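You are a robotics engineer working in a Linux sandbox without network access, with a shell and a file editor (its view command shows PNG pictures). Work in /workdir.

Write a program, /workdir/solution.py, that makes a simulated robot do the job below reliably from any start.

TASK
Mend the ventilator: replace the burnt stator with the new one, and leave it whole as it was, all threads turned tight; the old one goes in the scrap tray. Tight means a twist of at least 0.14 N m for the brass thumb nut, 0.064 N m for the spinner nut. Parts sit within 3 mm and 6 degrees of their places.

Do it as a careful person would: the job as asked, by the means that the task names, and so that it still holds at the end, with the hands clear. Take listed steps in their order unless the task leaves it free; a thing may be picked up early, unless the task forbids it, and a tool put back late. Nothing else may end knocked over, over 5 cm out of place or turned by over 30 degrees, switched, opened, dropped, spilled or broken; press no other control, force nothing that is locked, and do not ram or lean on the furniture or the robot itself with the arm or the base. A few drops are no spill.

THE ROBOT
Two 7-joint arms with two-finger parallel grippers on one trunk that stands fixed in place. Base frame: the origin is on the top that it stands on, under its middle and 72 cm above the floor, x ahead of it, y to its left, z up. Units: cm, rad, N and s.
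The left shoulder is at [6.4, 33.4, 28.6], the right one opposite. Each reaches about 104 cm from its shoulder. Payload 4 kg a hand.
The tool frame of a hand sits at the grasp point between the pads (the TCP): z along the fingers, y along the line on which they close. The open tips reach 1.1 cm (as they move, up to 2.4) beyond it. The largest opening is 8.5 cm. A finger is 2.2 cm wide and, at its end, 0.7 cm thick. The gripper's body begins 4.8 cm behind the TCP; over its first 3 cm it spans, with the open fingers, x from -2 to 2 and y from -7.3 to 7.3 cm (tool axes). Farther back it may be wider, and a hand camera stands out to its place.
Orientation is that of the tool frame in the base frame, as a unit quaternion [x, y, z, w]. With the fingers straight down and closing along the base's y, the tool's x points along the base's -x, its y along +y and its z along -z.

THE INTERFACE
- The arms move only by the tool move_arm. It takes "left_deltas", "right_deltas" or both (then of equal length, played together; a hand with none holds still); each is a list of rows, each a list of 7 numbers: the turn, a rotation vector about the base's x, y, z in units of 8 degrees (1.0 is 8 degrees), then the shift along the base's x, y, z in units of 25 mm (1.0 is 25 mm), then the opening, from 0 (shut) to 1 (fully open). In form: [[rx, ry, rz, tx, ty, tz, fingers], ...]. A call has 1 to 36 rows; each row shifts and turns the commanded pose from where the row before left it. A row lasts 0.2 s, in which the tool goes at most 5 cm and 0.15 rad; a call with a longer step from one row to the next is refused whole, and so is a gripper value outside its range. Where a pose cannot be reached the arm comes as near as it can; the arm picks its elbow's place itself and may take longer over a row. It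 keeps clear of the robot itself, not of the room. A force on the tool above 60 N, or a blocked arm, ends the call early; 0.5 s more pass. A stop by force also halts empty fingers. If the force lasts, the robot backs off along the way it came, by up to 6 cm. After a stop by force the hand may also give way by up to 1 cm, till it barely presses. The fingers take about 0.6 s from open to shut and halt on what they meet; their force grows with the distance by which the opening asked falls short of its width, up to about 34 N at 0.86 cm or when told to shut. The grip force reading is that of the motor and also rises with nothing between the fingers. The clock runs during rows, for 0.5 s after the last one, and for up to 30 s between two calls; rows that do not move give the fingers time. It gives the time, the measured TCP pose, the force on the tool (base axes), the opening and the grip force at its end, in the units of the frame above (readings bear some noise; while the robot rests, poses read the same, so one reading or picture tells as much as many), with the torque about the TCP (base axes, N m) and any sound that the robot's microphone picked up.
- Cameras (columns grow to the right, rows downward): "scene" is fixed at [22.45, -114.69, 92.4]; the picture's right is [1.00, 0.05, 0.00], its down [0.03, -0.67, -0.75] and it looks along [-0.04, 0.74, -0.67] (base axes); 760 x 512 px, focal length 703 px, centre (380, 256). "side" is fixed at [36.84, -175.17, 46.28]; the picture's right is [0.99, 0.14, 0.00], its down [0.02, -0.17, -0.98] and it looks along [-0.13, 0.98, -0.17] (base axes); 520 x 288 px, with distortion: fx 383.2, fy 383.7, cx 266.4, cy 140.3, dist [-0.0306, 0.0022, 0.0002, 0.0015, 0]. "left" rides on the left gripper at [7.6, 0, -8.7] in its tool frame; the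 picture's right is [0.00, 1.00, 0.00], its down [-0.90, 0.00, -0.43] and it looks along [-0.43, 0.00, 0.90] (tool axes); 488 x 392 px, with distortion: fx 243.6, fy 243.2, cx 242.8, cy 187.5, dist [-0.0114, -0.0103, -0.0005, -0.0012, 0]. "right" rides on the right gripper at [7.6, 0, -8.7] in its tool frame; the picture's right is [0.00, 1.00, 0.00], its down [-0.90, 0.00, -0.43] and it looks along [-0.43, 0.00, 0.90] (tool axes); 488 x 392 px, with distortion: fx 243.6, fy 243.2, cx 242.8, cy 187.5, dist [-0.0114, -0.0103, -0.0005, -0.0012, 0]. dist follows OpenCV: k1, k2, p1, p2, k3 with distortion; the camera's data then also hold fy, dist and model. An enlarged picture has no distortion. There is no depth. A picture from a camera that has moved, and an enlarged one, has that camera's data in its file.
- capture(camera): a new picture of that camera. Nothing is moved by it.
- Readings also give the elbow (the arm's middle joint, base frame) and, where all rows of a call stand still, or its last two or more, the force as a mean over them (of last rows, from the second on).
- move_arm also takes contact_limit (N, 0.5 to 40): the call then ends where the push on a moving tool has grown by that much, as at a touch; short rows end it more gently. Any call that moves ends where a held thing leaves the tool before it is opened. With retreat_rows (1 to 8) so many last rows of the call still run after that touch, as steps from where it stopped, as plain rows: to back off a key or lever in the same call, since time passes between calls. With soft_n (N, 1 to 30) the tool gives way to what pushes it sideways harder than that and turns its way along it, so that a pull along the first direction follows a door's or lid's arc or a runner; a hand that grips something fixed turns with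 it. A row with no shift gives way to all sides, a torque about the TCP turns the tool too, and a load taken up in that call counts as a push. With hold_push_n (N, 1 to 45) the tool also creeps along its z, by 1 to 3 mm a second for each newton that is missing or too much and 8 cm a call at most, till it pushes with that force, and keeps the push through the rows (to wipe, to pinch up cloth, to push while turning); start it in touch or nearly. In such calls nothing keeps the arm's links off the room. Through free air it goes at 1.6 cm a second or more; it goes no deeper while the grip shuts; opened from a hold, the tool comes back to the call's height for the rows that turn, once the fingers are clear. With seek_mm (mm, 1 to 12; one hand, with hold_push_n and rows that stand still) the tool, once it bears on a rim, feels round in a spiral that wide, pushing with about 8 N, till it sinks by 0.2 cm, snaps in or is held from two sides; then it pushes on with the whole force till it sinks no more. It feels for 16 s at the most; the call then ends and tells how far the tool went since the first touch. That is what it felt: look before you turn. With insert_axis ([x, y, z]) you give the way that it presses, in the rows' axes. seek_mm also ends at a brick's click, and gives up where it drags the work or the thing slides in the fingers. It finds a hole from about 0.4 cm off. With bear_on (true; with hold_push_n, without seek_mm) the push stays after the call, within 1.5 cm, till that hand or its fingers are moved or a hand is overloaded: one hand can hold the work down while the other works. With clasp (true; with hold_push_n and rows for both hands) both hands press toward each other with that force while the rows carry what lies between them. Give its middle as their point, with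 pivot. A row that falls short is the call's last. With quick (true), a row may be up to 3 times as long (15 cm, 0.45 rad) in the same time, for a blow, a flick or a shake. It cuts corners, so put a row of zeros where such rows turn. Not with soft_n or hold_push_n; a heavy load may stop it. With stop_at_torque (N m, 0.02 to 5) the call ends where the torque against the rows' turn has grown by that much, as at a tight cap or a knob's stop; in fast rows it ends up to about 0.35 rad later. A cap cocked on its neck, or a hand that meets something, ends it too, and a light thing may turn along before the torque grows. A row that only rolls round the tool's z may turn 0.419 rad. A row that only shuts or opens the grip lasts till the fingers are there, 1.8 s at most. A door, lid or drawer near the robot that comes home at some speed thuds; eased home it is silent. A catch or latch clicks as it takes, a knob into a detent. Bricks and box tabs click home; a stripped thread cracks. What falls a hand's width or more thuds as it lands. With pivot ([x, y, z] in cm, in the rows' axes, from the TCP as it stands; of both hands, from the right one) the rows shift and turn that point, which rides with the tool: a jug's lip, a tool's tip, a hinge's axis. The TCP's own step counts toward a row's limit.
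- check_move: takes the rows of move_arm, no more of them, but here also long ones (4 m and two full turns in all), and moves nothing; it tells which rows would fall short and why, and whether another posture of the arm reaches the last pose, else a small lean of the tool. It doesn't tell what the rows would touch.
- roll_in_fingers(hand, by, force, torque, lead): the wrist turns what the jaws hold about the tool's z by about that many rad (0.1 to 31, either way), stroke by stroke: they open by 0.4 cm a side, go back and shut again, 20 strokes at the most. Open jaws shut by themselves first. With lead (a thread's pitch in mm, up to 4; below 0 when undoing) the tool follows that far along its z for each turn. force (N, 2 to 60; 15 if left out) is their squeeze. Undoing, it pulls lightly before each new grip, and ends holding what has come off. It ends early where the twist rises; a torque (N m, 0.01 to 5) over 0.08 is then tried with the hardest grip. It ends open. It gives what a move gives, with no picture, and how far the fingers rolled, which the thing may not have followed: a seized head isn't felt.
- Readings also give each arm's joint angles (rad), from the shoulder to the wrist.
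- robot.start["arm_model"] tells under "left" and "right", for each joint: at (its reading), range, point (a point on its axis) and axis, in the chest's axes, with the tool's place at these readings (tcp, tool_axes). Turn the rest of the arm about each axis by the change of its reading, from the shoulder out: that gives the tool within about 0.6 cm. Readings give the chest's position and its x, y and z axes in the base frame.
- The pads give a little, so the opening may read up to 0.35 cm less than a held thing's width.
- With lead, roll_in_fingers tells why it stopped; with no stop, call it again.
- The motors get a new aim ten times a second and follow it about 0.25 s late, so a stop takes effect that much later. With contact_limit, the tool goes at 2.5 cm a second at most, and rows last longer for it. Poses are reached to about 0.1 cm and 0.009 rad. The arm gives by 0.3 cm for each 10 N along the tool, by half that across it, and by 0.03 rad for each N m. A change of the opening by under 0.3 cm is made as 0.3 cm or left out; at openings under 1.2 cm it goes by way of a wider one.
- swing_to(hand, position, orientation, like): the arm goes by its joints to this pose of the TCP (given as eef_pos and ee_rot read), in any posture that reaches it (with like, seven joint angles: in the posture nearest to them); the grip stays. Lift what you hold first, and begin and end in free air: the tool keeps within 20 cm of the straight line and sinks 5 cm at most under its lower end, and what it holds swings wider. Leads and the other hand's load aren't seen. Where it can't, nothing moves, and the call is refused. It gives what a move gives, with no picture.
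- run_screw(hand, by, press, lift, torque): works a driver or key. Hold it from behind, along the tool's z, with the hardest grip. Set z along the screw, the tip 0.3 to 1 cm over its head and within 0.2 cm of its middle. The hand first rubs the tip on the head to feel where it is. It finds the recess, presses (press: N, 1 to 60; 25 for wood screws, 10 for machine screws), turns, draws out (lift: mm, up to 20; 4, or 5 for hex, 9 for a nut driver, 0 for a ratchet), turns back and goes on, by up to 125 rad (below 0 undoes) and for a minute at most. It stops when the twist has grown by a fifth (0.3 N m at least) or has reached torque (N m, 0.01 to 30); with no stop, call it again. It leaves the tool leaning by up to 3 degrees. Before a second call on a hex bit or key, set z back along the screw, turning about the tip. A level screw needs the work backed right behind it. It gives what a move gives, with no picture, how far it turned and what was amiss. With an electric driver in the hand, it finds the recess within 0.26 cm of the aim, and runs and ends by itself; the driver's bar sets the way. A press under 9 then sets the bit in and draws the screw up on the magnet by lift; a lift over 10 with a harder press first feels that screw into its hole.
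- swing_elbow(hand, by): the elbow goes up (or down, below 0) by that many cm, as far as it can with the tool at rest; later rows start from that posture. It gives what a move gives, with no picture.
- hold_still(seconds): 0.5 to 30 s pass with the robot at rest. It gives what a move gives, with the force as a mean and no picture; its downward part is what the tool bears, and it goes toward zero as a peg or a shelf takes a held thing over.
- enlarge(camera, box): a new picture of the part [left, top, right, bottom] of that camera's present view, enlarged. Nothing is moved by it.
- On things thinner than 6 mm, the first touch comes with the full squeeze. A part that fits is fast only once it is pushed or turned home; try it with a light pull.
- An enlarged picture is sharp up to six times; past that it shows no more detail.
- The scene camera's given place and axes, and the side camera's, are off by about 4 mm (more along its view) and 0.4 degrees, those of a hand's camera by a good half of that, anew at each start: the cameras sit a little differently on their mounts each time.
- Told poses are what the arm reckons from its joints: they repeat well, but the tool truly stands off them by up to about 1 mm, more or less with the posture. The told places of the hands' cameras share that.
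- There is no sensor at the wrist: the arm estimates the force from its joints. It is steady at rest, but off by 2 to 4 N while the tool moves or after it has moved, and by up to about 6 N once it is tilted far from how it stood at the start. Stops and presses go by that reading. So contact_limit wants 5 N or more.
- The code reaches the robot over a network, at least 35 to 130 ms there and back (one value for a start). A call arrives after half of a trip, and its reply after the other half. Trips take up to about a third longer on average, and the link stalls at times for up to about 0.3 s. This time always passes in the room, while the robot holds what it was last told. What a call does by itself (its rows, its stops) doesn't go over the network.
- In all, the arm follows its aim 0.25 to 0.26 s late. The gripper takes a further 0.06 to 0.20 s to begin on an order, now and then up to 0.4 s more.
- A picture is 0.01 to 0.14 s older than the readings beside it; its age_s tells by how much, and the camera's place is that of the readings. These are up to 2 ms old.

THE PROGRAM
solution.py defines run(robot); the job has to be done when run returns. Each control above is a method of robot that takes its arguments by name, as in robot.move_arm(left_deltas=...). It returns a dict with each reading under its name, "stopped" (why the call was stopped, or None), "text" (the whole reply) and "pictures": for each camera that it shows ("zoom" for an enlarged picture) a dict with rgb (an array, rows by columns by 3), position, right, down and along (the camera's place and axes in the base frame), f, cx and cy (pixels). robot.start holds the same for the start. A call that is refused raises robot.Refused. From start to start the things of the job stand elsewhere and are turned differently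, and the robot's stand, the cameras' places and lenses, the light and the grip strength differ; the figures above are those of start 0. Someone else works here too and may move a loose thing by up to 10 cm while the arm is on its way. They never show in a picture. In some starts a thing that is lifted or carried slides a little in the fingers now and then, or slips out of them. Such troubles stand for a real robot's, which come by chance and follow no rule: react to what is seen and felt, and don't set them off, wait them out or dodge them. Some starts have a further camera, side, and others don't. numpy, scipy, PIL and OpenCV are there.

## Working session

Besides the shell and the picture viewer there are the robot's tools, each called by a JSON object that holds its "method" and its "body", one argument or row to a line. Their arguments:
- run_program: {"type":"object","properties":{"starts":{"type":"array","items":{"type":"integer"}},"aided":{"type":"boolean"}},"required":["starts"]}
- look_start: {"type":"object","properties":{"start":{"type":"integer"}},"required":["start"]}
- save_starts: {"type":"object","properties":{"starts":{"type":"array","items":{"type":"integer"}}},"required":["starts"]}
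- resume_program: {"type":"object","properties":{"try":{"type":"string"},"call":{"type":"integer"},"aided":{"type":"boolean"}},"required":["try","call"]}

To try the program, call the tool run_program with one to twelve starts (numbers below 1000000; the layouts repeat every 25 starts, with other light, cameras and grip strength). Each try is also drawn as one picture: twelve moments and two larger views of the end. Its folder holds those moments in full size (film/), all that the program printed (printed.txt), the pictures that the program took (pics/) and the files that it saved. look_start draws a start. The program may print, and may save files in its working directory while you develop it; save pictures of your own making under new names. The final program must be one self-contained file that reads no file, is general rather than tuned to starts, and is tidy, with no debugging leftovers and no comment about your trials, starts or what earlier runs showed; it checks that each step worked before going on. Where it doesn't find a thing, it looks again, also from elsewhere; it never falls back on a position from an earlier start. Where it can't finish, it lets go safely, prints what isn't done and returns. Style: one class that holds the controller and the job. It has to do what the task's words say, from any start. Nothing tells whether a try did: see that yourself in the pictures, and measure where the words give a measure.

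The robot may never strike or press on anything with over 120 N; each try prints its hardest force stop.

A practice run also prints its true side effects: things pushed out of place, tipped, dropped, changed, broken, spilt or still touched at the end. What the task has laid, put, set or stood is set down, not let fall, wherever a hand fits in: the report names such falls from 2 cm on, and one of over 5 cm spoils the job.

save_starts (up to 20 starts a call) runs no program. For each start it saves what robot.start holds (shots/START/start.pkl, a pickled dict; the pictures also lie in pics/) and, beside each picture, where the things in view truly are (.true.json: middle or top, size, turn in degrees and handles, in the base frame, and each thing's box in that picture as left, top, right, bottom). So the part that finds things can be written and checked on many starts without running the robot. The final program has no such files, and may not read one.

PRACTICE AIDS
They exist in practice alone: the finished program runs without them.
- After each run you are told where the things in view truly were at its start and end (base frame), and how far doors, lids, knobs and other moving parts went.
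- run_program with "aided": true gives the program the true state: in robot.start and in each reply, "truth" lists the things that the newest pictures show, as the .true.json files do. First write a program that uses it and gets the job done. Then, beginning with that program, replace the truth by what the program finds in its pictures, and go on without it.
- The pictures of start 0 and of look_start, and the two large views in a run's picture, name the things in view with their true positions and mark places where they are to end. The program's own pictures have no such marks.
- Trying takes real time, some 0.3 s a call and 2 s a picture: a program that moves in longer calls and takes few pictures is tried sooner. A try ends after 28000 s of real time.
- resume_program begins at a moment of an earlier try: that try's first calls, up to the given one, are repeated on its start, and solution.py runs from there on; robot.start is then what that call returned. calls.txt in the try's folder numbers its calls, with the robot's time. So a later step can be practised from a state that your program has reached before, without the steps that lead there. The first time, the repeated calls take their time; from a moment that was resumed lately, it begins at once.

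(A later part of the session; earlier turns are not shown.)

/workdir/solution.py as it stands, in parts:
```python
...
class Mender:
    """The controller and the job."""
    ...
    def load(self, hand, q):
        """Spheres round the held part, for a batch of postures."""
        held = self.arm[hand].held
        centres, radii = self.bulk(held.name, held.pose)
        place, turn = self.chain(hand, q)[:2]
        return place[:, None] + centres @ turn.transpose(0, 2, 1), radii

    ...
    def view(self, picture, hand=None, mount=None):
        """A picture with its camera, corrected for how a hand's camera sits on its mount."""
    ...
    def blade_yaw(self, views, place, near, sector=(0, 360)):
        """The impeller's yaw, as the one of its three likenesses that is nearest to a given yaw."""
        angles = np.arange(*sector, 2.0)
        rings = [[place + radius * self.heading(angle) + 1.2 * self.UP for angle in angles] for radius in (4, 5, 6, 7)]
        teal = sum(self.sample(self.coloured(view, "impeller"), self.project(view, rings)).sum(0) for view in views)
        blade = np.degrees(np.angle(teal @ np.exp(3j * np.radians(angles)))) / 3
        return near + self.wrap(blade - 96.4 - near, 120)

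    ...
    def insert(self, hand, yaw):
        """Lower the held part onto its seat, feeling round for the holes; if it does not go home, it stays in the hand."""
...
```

View /workdir/pics/z_052_start141.png

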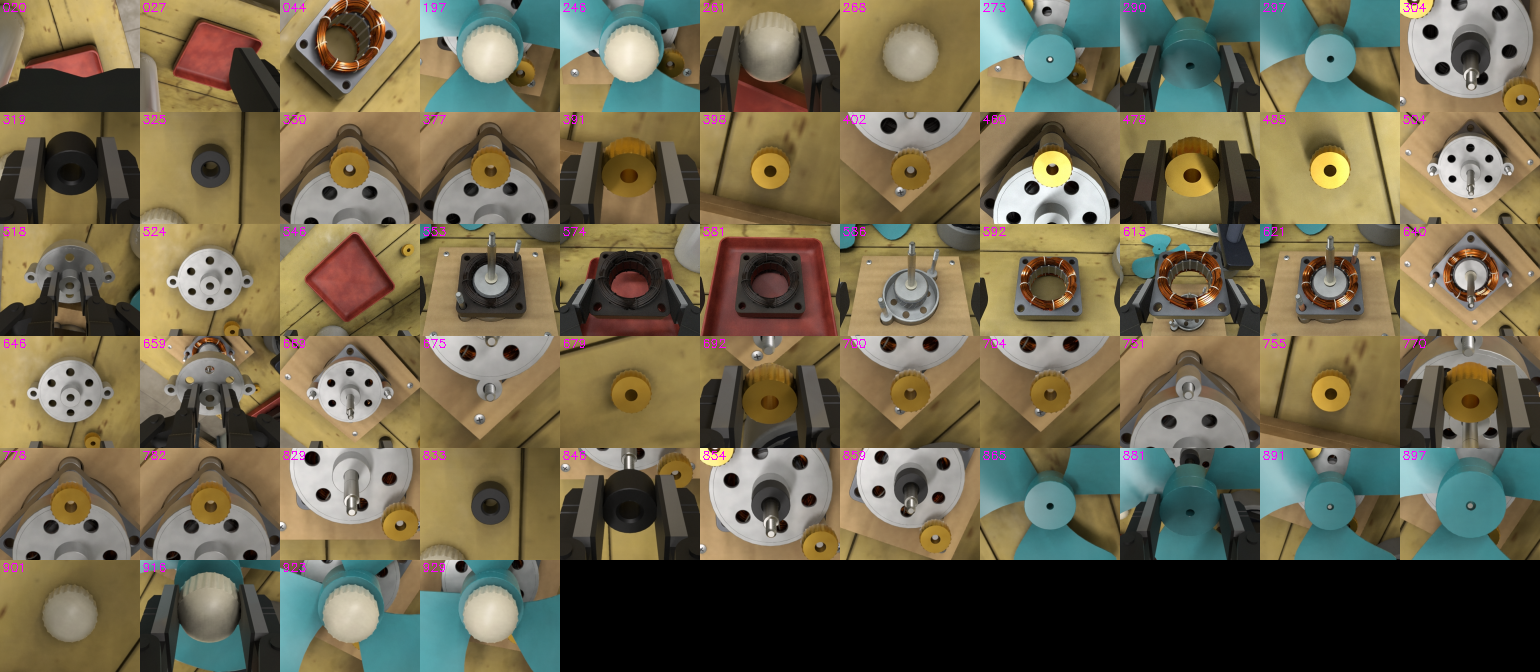

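View /workdir/pics/z_052_start136.png

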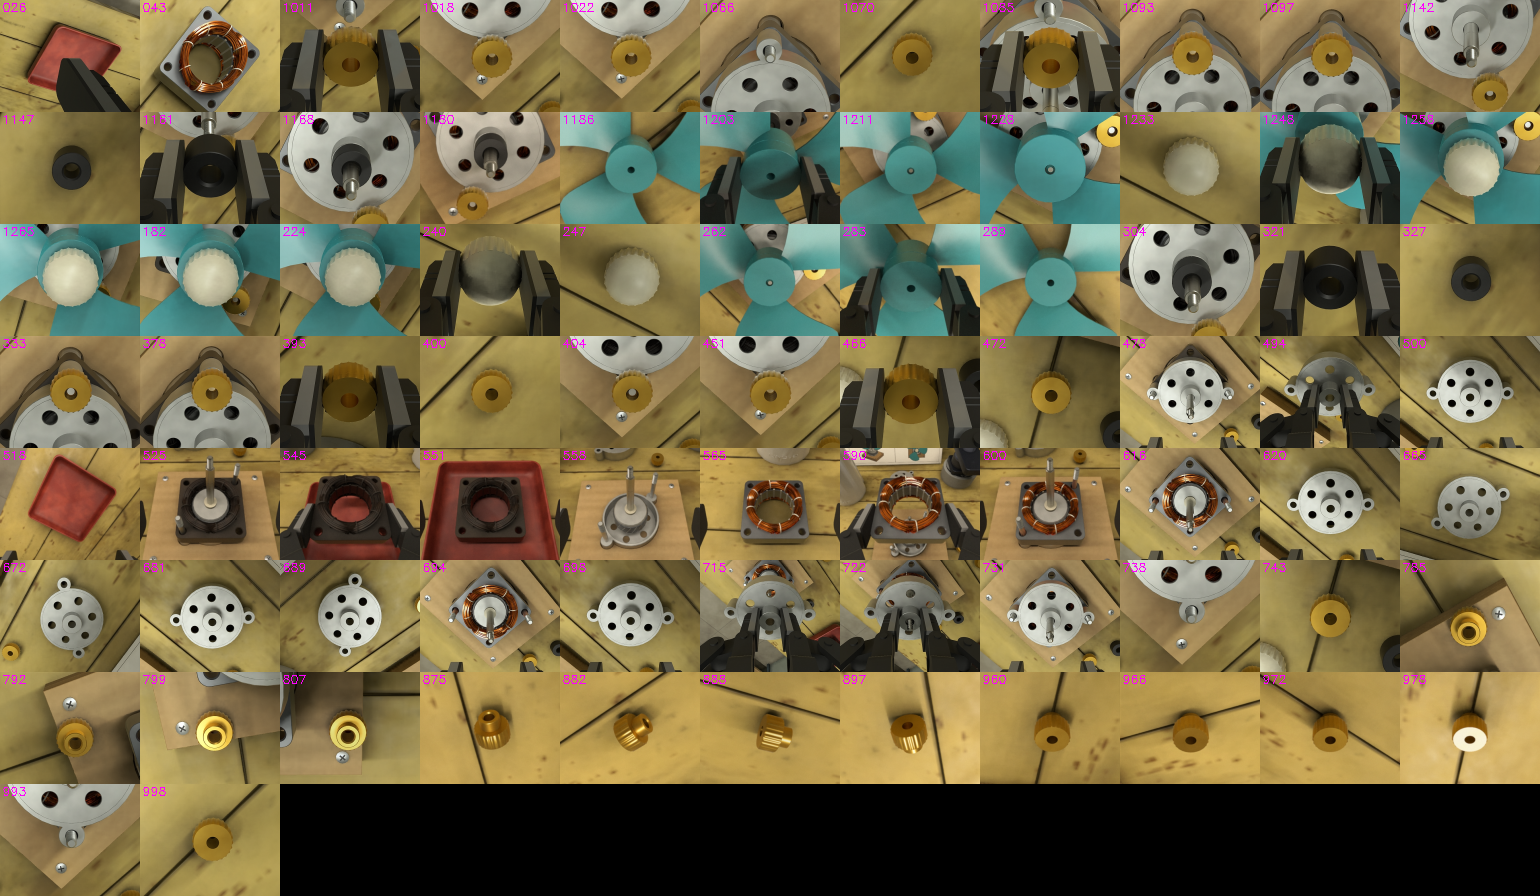

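View /workdir/pics/z_052_start137.png

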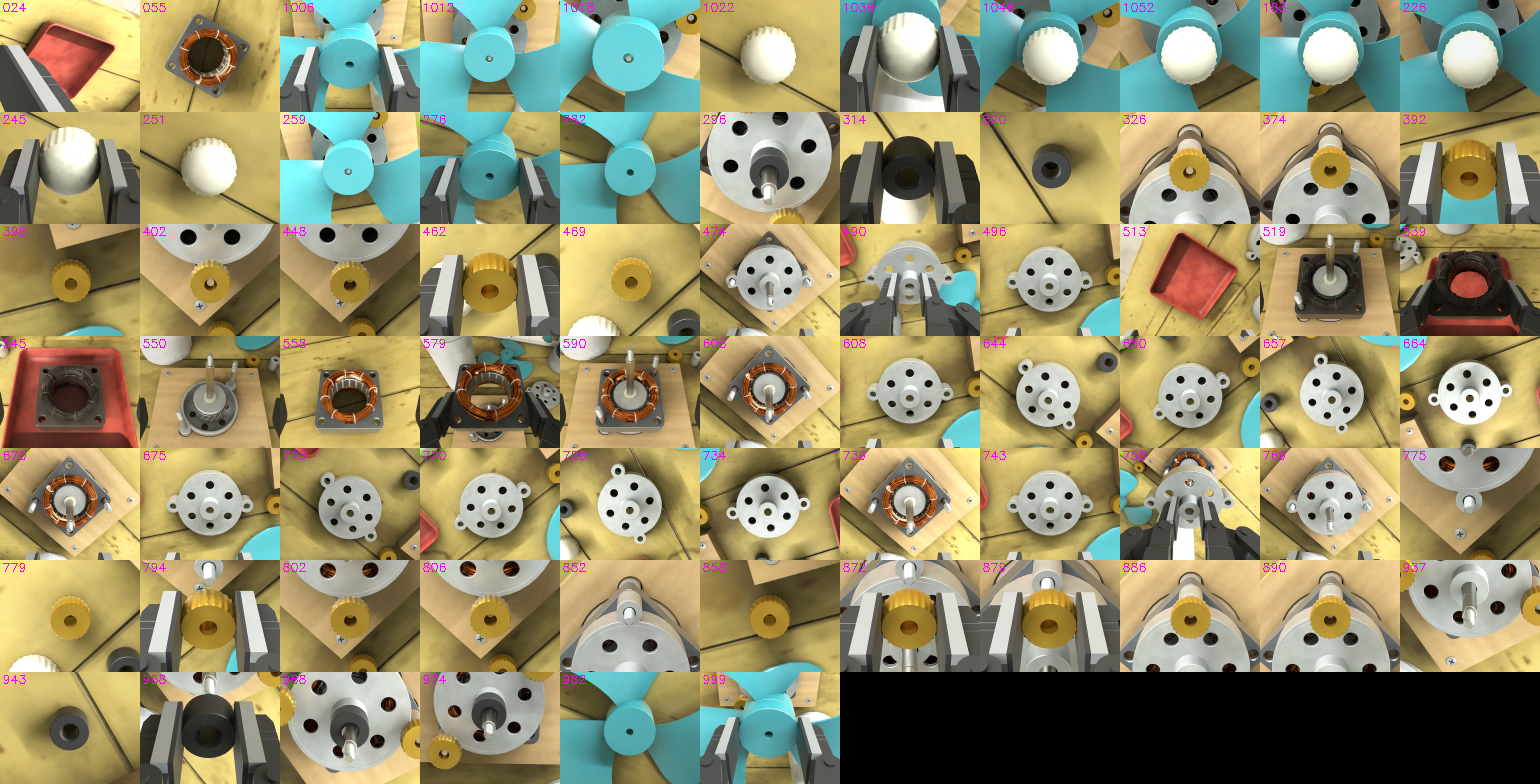

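View /workdir/pics/z_052_start138.png

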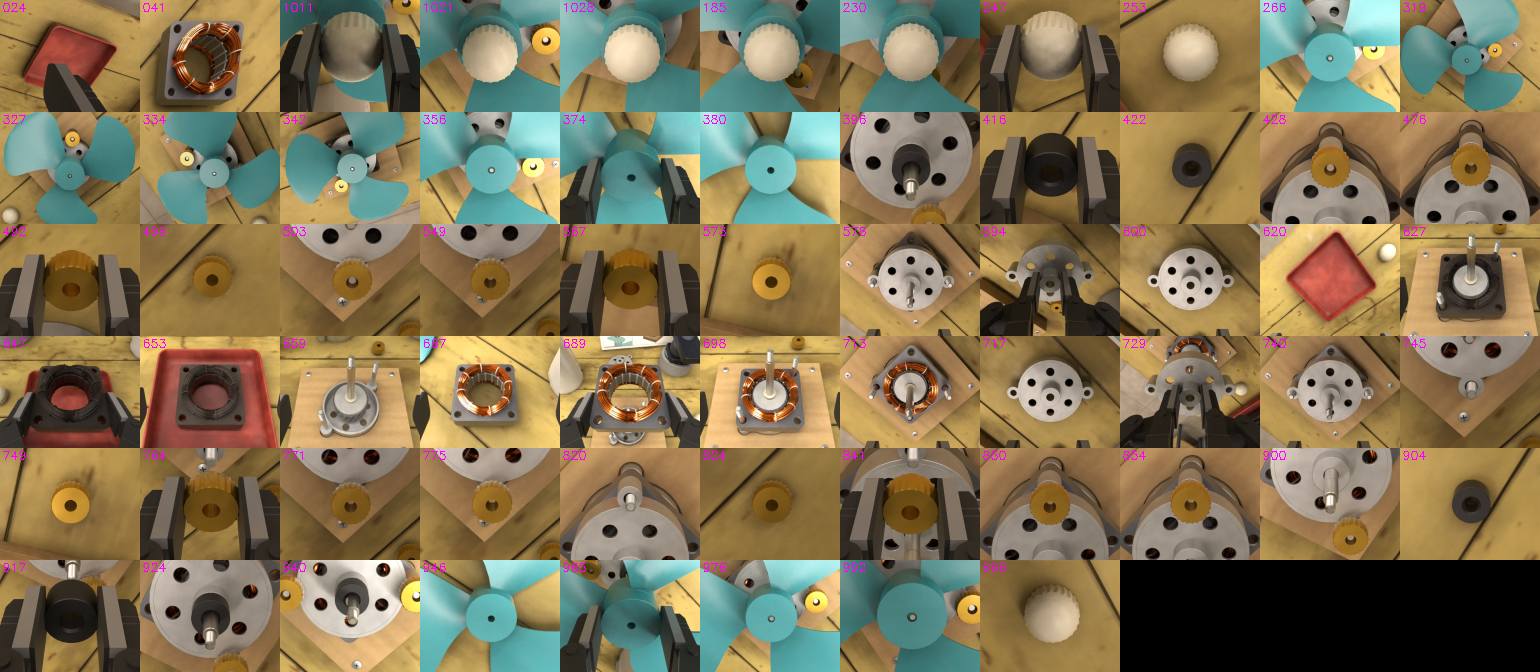

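View /workdir/pics/z_052_start139.png

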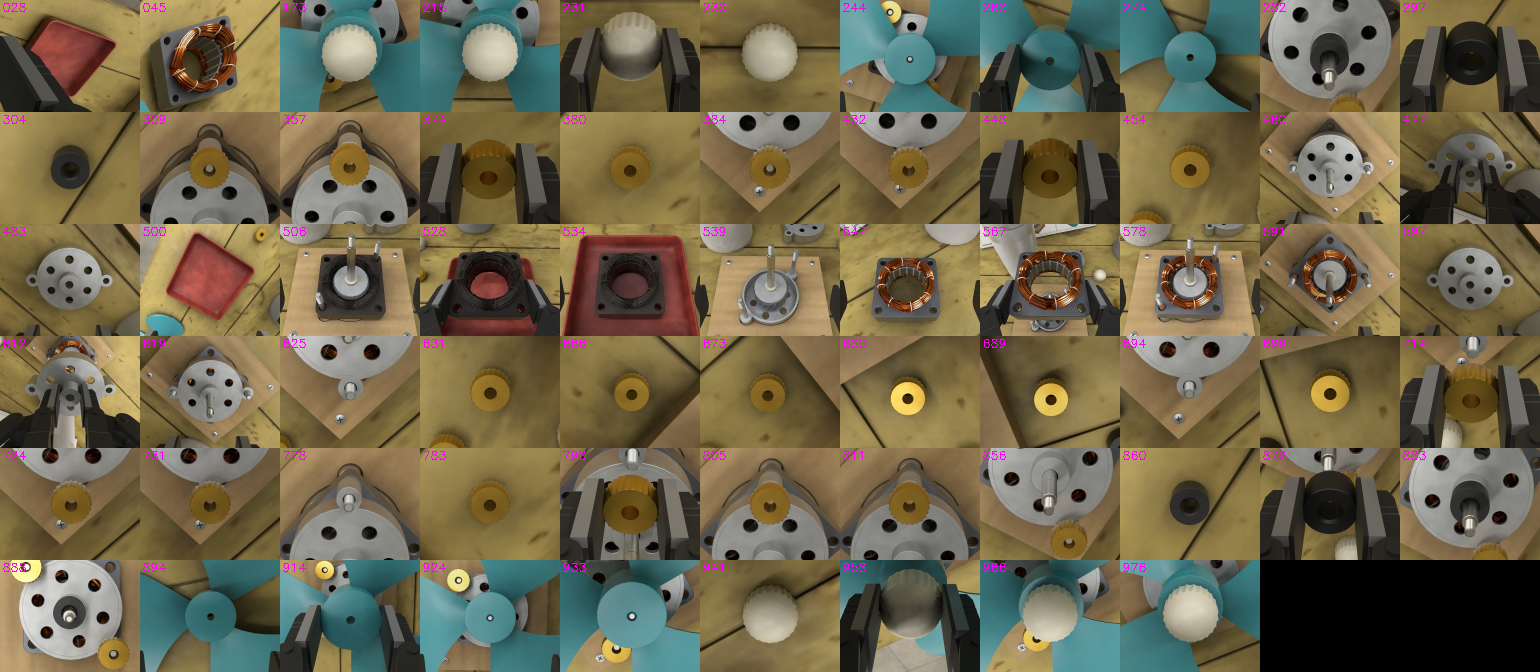

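View /workdir/pics/z_052_start145.png

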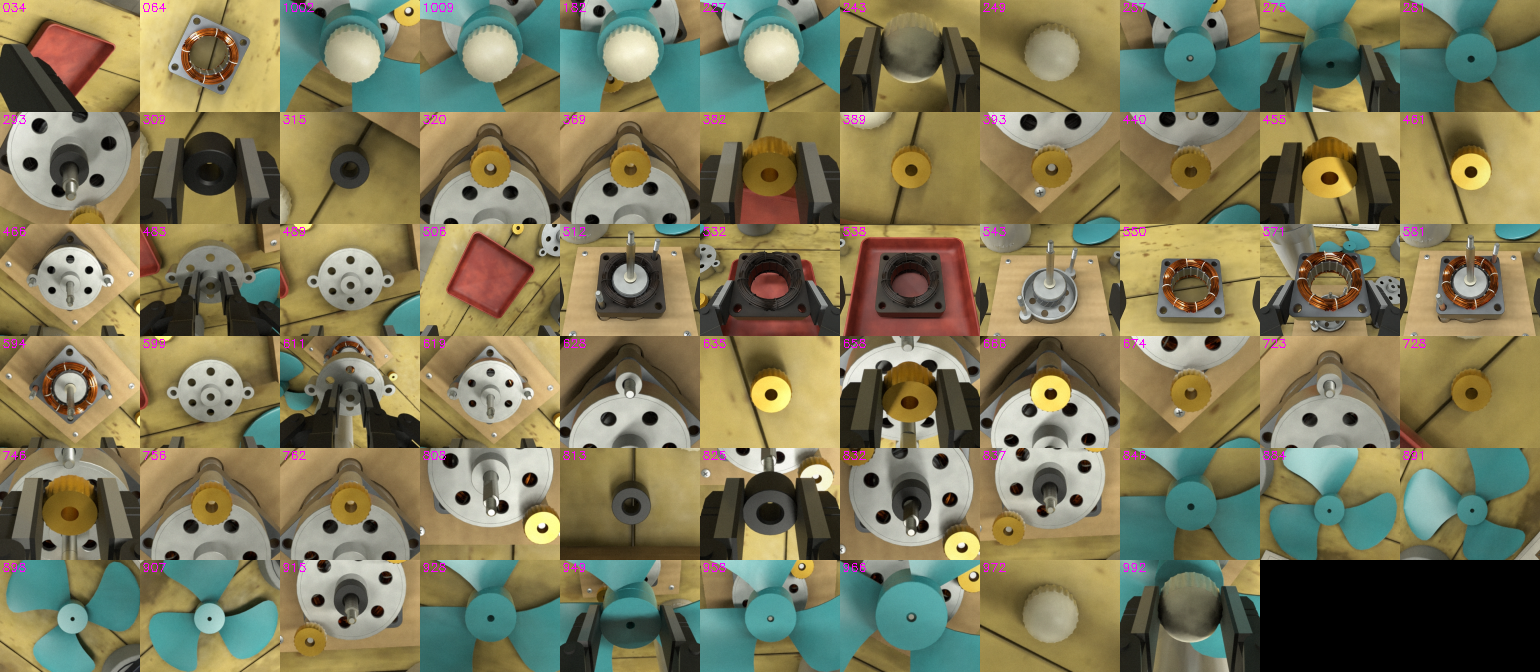

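View /workdir/pics/z_052_start147.png

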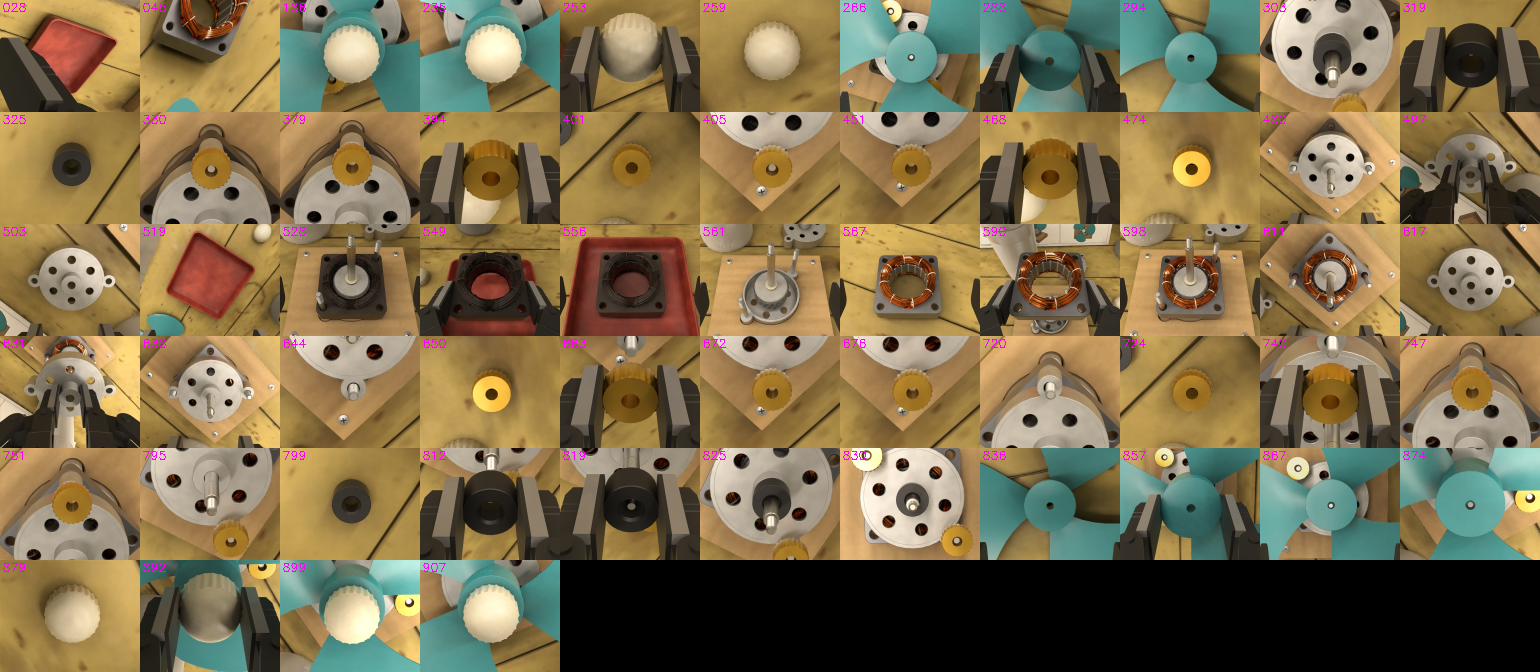

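View /workdir/pics/z_052_start144.png

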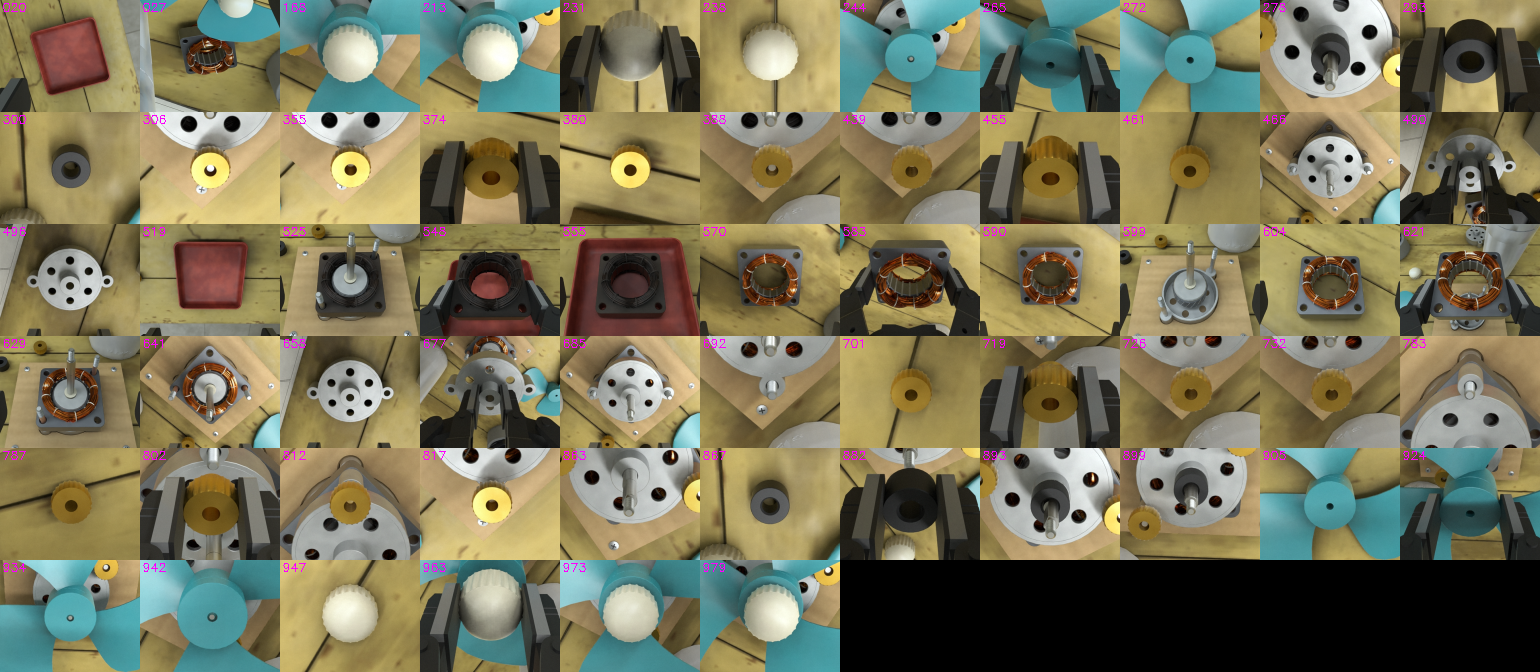

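```bash
cd /workdir && python3 - <<'E'
import glob,json,os,cv2,numpy as np,sys
sys.path.insert(0,'/workdir')
sys.dont_write_bytecode=True
from solution import Mender
from types import SimpleNamespace
def table(s):
    fs=sorted(glob.glob(f'/workdir/runs/052_start{s}/pics/*.json'),key=lambda f:int(os.path.basename(f).split('_')[0]))
    calls=[l.split() for l in open(f'/workdir/runs/052_start{s}/calls.txt')]
    pc=[c for c in calls if c[3] in('capture','enlarge')]
    fs=[f for f in fs if int(os.path.basename(f).split('_')[0])>0 and 'true' not in f]
    return calls,{int(os.path.basename(f).split('_')[0]):(f,int(c[0])) for f,c in zip(fs,pc)}
for s,p in ((136,620),(136,743),(137,608),(137,675),(137,743),(138,266),(138,356),(139,631),(145,846)):
    calls,t=table(s); k=t[min(t,key=lambda n:abs(n-p))][1]
    print(s,p,' '.join('%s:%.1f'%(calls[i][3][:5],float(calls[i][1])-float(calls[i-1][1])) for i in range(k,k+17)))
calls,t=table(141)
m=Mender.__new__(Mender); m.arm={h:SimpleNamespace(mount=np.zeros(6),tint=np.array([0.14,0.56])) for h in Mender.HANDS}
ims=[]
for n,(f,k) in t.items():
    if n>880 or 190<n<280:
        j={a:(np.array(b) if isinstance(b,list) else b) for a,b in json.load(open(f)).items()}
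        j['rgb']=cv2.imread(f[:-4]+'png')[...,::-1].copy()
        y=None
        if 'zoom' not in f:
            y=round(m.blade_yaw([m.view(j,'left')],np.array([14.2,-10,10.4]),0.0))
            if n>880: ims.append(j['rgb'][...,::-1])
        print(os.path.basename(f),k,calls[k-1][1],j['position'].round(1),y)
ims=ims[:6]+[ims[0]*0]*(6-len(ims[:6]))
cv2.imwrite('/workdir/pics/spin_141.png',np.vstack([np.hstack(ims[:3]),np.hstack(ims[3:6])]))
E
```

```text
136 620 check:0.7 move_:1.2 move_:4.1 move_:0.8 move_:1.1 move_:1.3 move_:1.6 move_:1.0 move_:1.5 check:0.3 move_:2.6 check:0.2 move_:3.2 swing:1.5 move_:1.4 hold_:1.1 captu:0.1
136 743 check:0.2 move_:1.0 move_:3.4 move_:0.8 move_:0.8 move_:0.7 move_:1.2 move_:1.3 move_:1.5 check:0.2 move_:1.8 move_:1.0 move_:1.5 swing:0.9 check:0.1 move_:3.8 swing:1.6
137 608 check:0.5 move_:1.0 move_:3.4 move_:1.1 move_:1.3 move_:1.2 move_:1.0 move_:1.4 check:0.1 move_:2.1 move_:1.2 hold_:1.0 captu:0.1 check:0.1 move_:2.9 hold_:1.1 captu:0.1
137 675 check:0.5 move_:1.1 move_:3.4 move_:0.7 move_:0.8 move_:0.8 move_:1.1 move_:1.3 move_:1.3 move_:0.9 move_:1.4 check:0.2 move_:2.1 move_:1.4 hold_:1.0 captu:0.1 check:0.1
137 743 check:0.6 move_:1.0 move_:3.3 move_:0.8 move_:0.7 move_:1.2 move_:1.2 move_:1.6 check:0.2 move_:2.4 check:0.0 move_:1.4 swing:0.9 hold_:1.1 enlar:0.0 move_:1.3 move_:1.0
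138 266 hold_:1.2 captu:0.1 check:0.1 move_:1.0 move_:3.4 move_:0.8 move_:1.0 move_:1.3 move_:3.2 move_:1.1 move_:1.4 check:0.2 move_:2.8 check:0.1 move_:1.9 move_:2.0 swing:1.4
138 356 hold_:1.2 captu:0.1 check:0.1 move_:1.0 move_:3.4 move_:0.9 move_:1.3 move_:2.8 move_:0.8 check:0.2 move_:0.8 check:0.1 move_:3.6 check:0.1 move_:3.4 hold_:1.1 enlar:0.1
139 631 check:0.2 move_:1.0 move_:3.4 move_:1.2 move_:1.1 move_:1.8 check:0.2 move_:4.0 swing:0.9 move_:1.2 hold_:1.1 captu:0.1 swing:0.9 check:0.1 move_:2.8 hold_:1.1 captu:0.1
145 846 hold_:1.2 captu:0.1 check:0.0 move_:1.0 move_:3.4 move_:0.8 move_:1.1 move_:1.7 move_:1.7 check:0.2 move_:1.4 move_:1.1 hold_:1.1 captu:0.1 check:0.1 move_:3.0 swing:1.4
197_zoom.json 167 226.4 [ 15.9 -17.4  36. ] None
199_left.json 169 227.7 [ 15.9 -17.4  36. ] 0
246_zoom.json 210 319.8 [ 14.2 -17.6  36.3] None
248_left.json 212 321.0 [ 14.2 -17.6  36.3] 9
261_zoom.json 225 336.3 [24.7  0.  16. ] None
268_zoom.json 231 344.8 [24.8 -0.1 22.2] None
273_zoom.json 236 349.1 [ 15.4 -17.4  34.7] None
275_left.json 238 350.3 [ 15.4 -17.4  34.7] 10
881_zoom.json 818 1340.9 [ 16.9 -17.2  28.6] None
891_zoom.json 828 1353.4 [ 16.8 -17.1  34.7] None
893_left.json 830 1354.6 [ 16.8 -17.   34.7] 21
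897_zoom.json 834 1357.0 [ 18.  -16.6  35.9] None
901_zoom.json 838 1360.4 [24.8 -0.1 22.1] None
916_zoom.json 853 1376.7 [ 18.  -16.6  26.3] None
923_zoom.json 860 1384.3 [ 18.  -16.7  36.2] None
925_left.json 862 1385.6 [ 18.  -16.7  36.2] -51
929_zoom.json 866 1388.6 [ 15.8 -17.5  36.2] None
931_left.json 868 1389.9 [ 15.8 -17.5  36.2] -51
961_left.json 897 1476.9 [  8.5 -15.1  25.1] 57
963_left.json 899 1478.1 [  8.5 -15.2  25.1] 57
966_left.json 902 1480.5 [ 10.6 -16.8  25.1] -42
969_left.json 905 1482.9 [ 13.3 -17.6  25. ] -25
972_left.json 908 1485.3 [ 15.7 -17.5  25.1] -27
975_left.json 911 1487.3 [ 15.9 -17.4  25. ] -28
983_left.json 918 1497.9 [ 14.6 -17.6  25.1] -37
```

View /workdir/pics/spin_141.png

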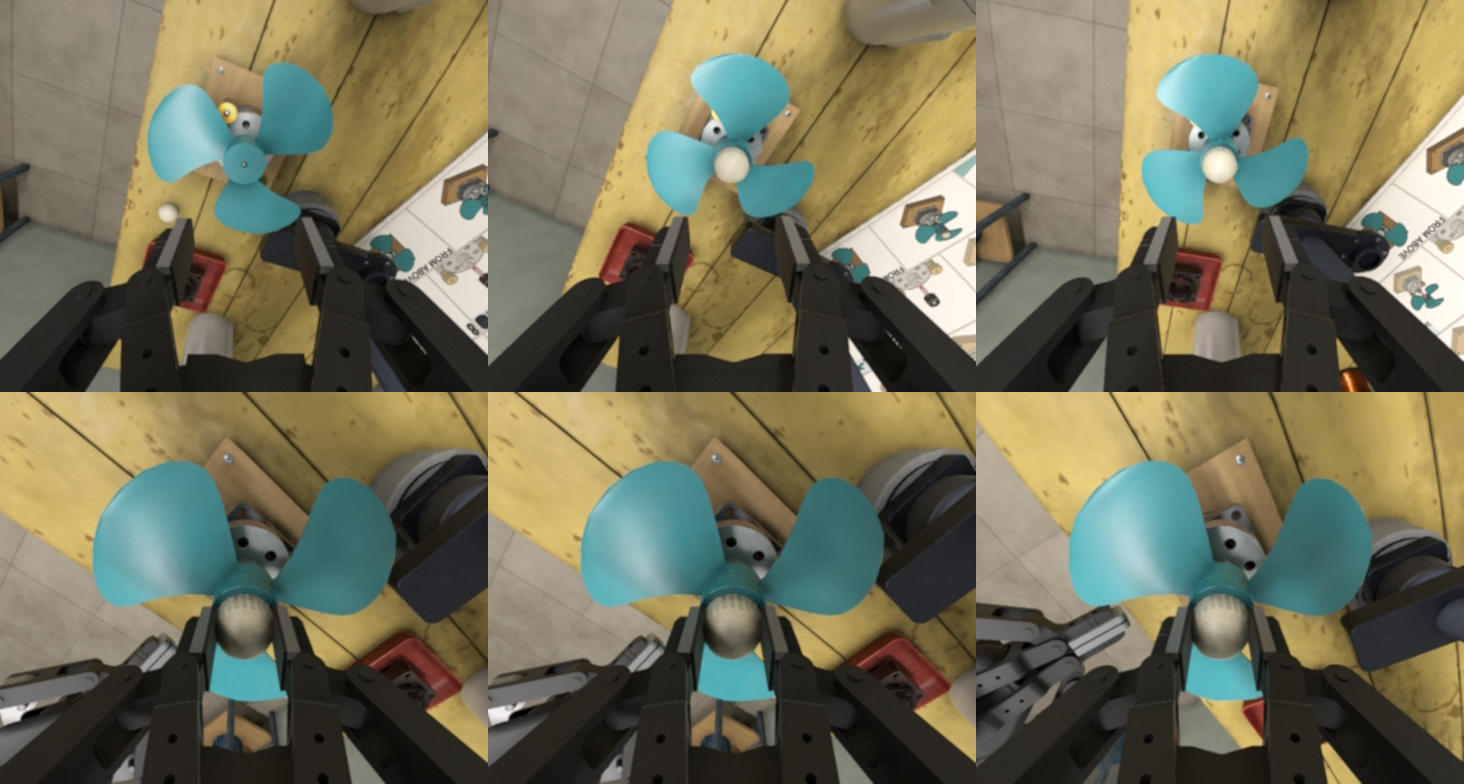

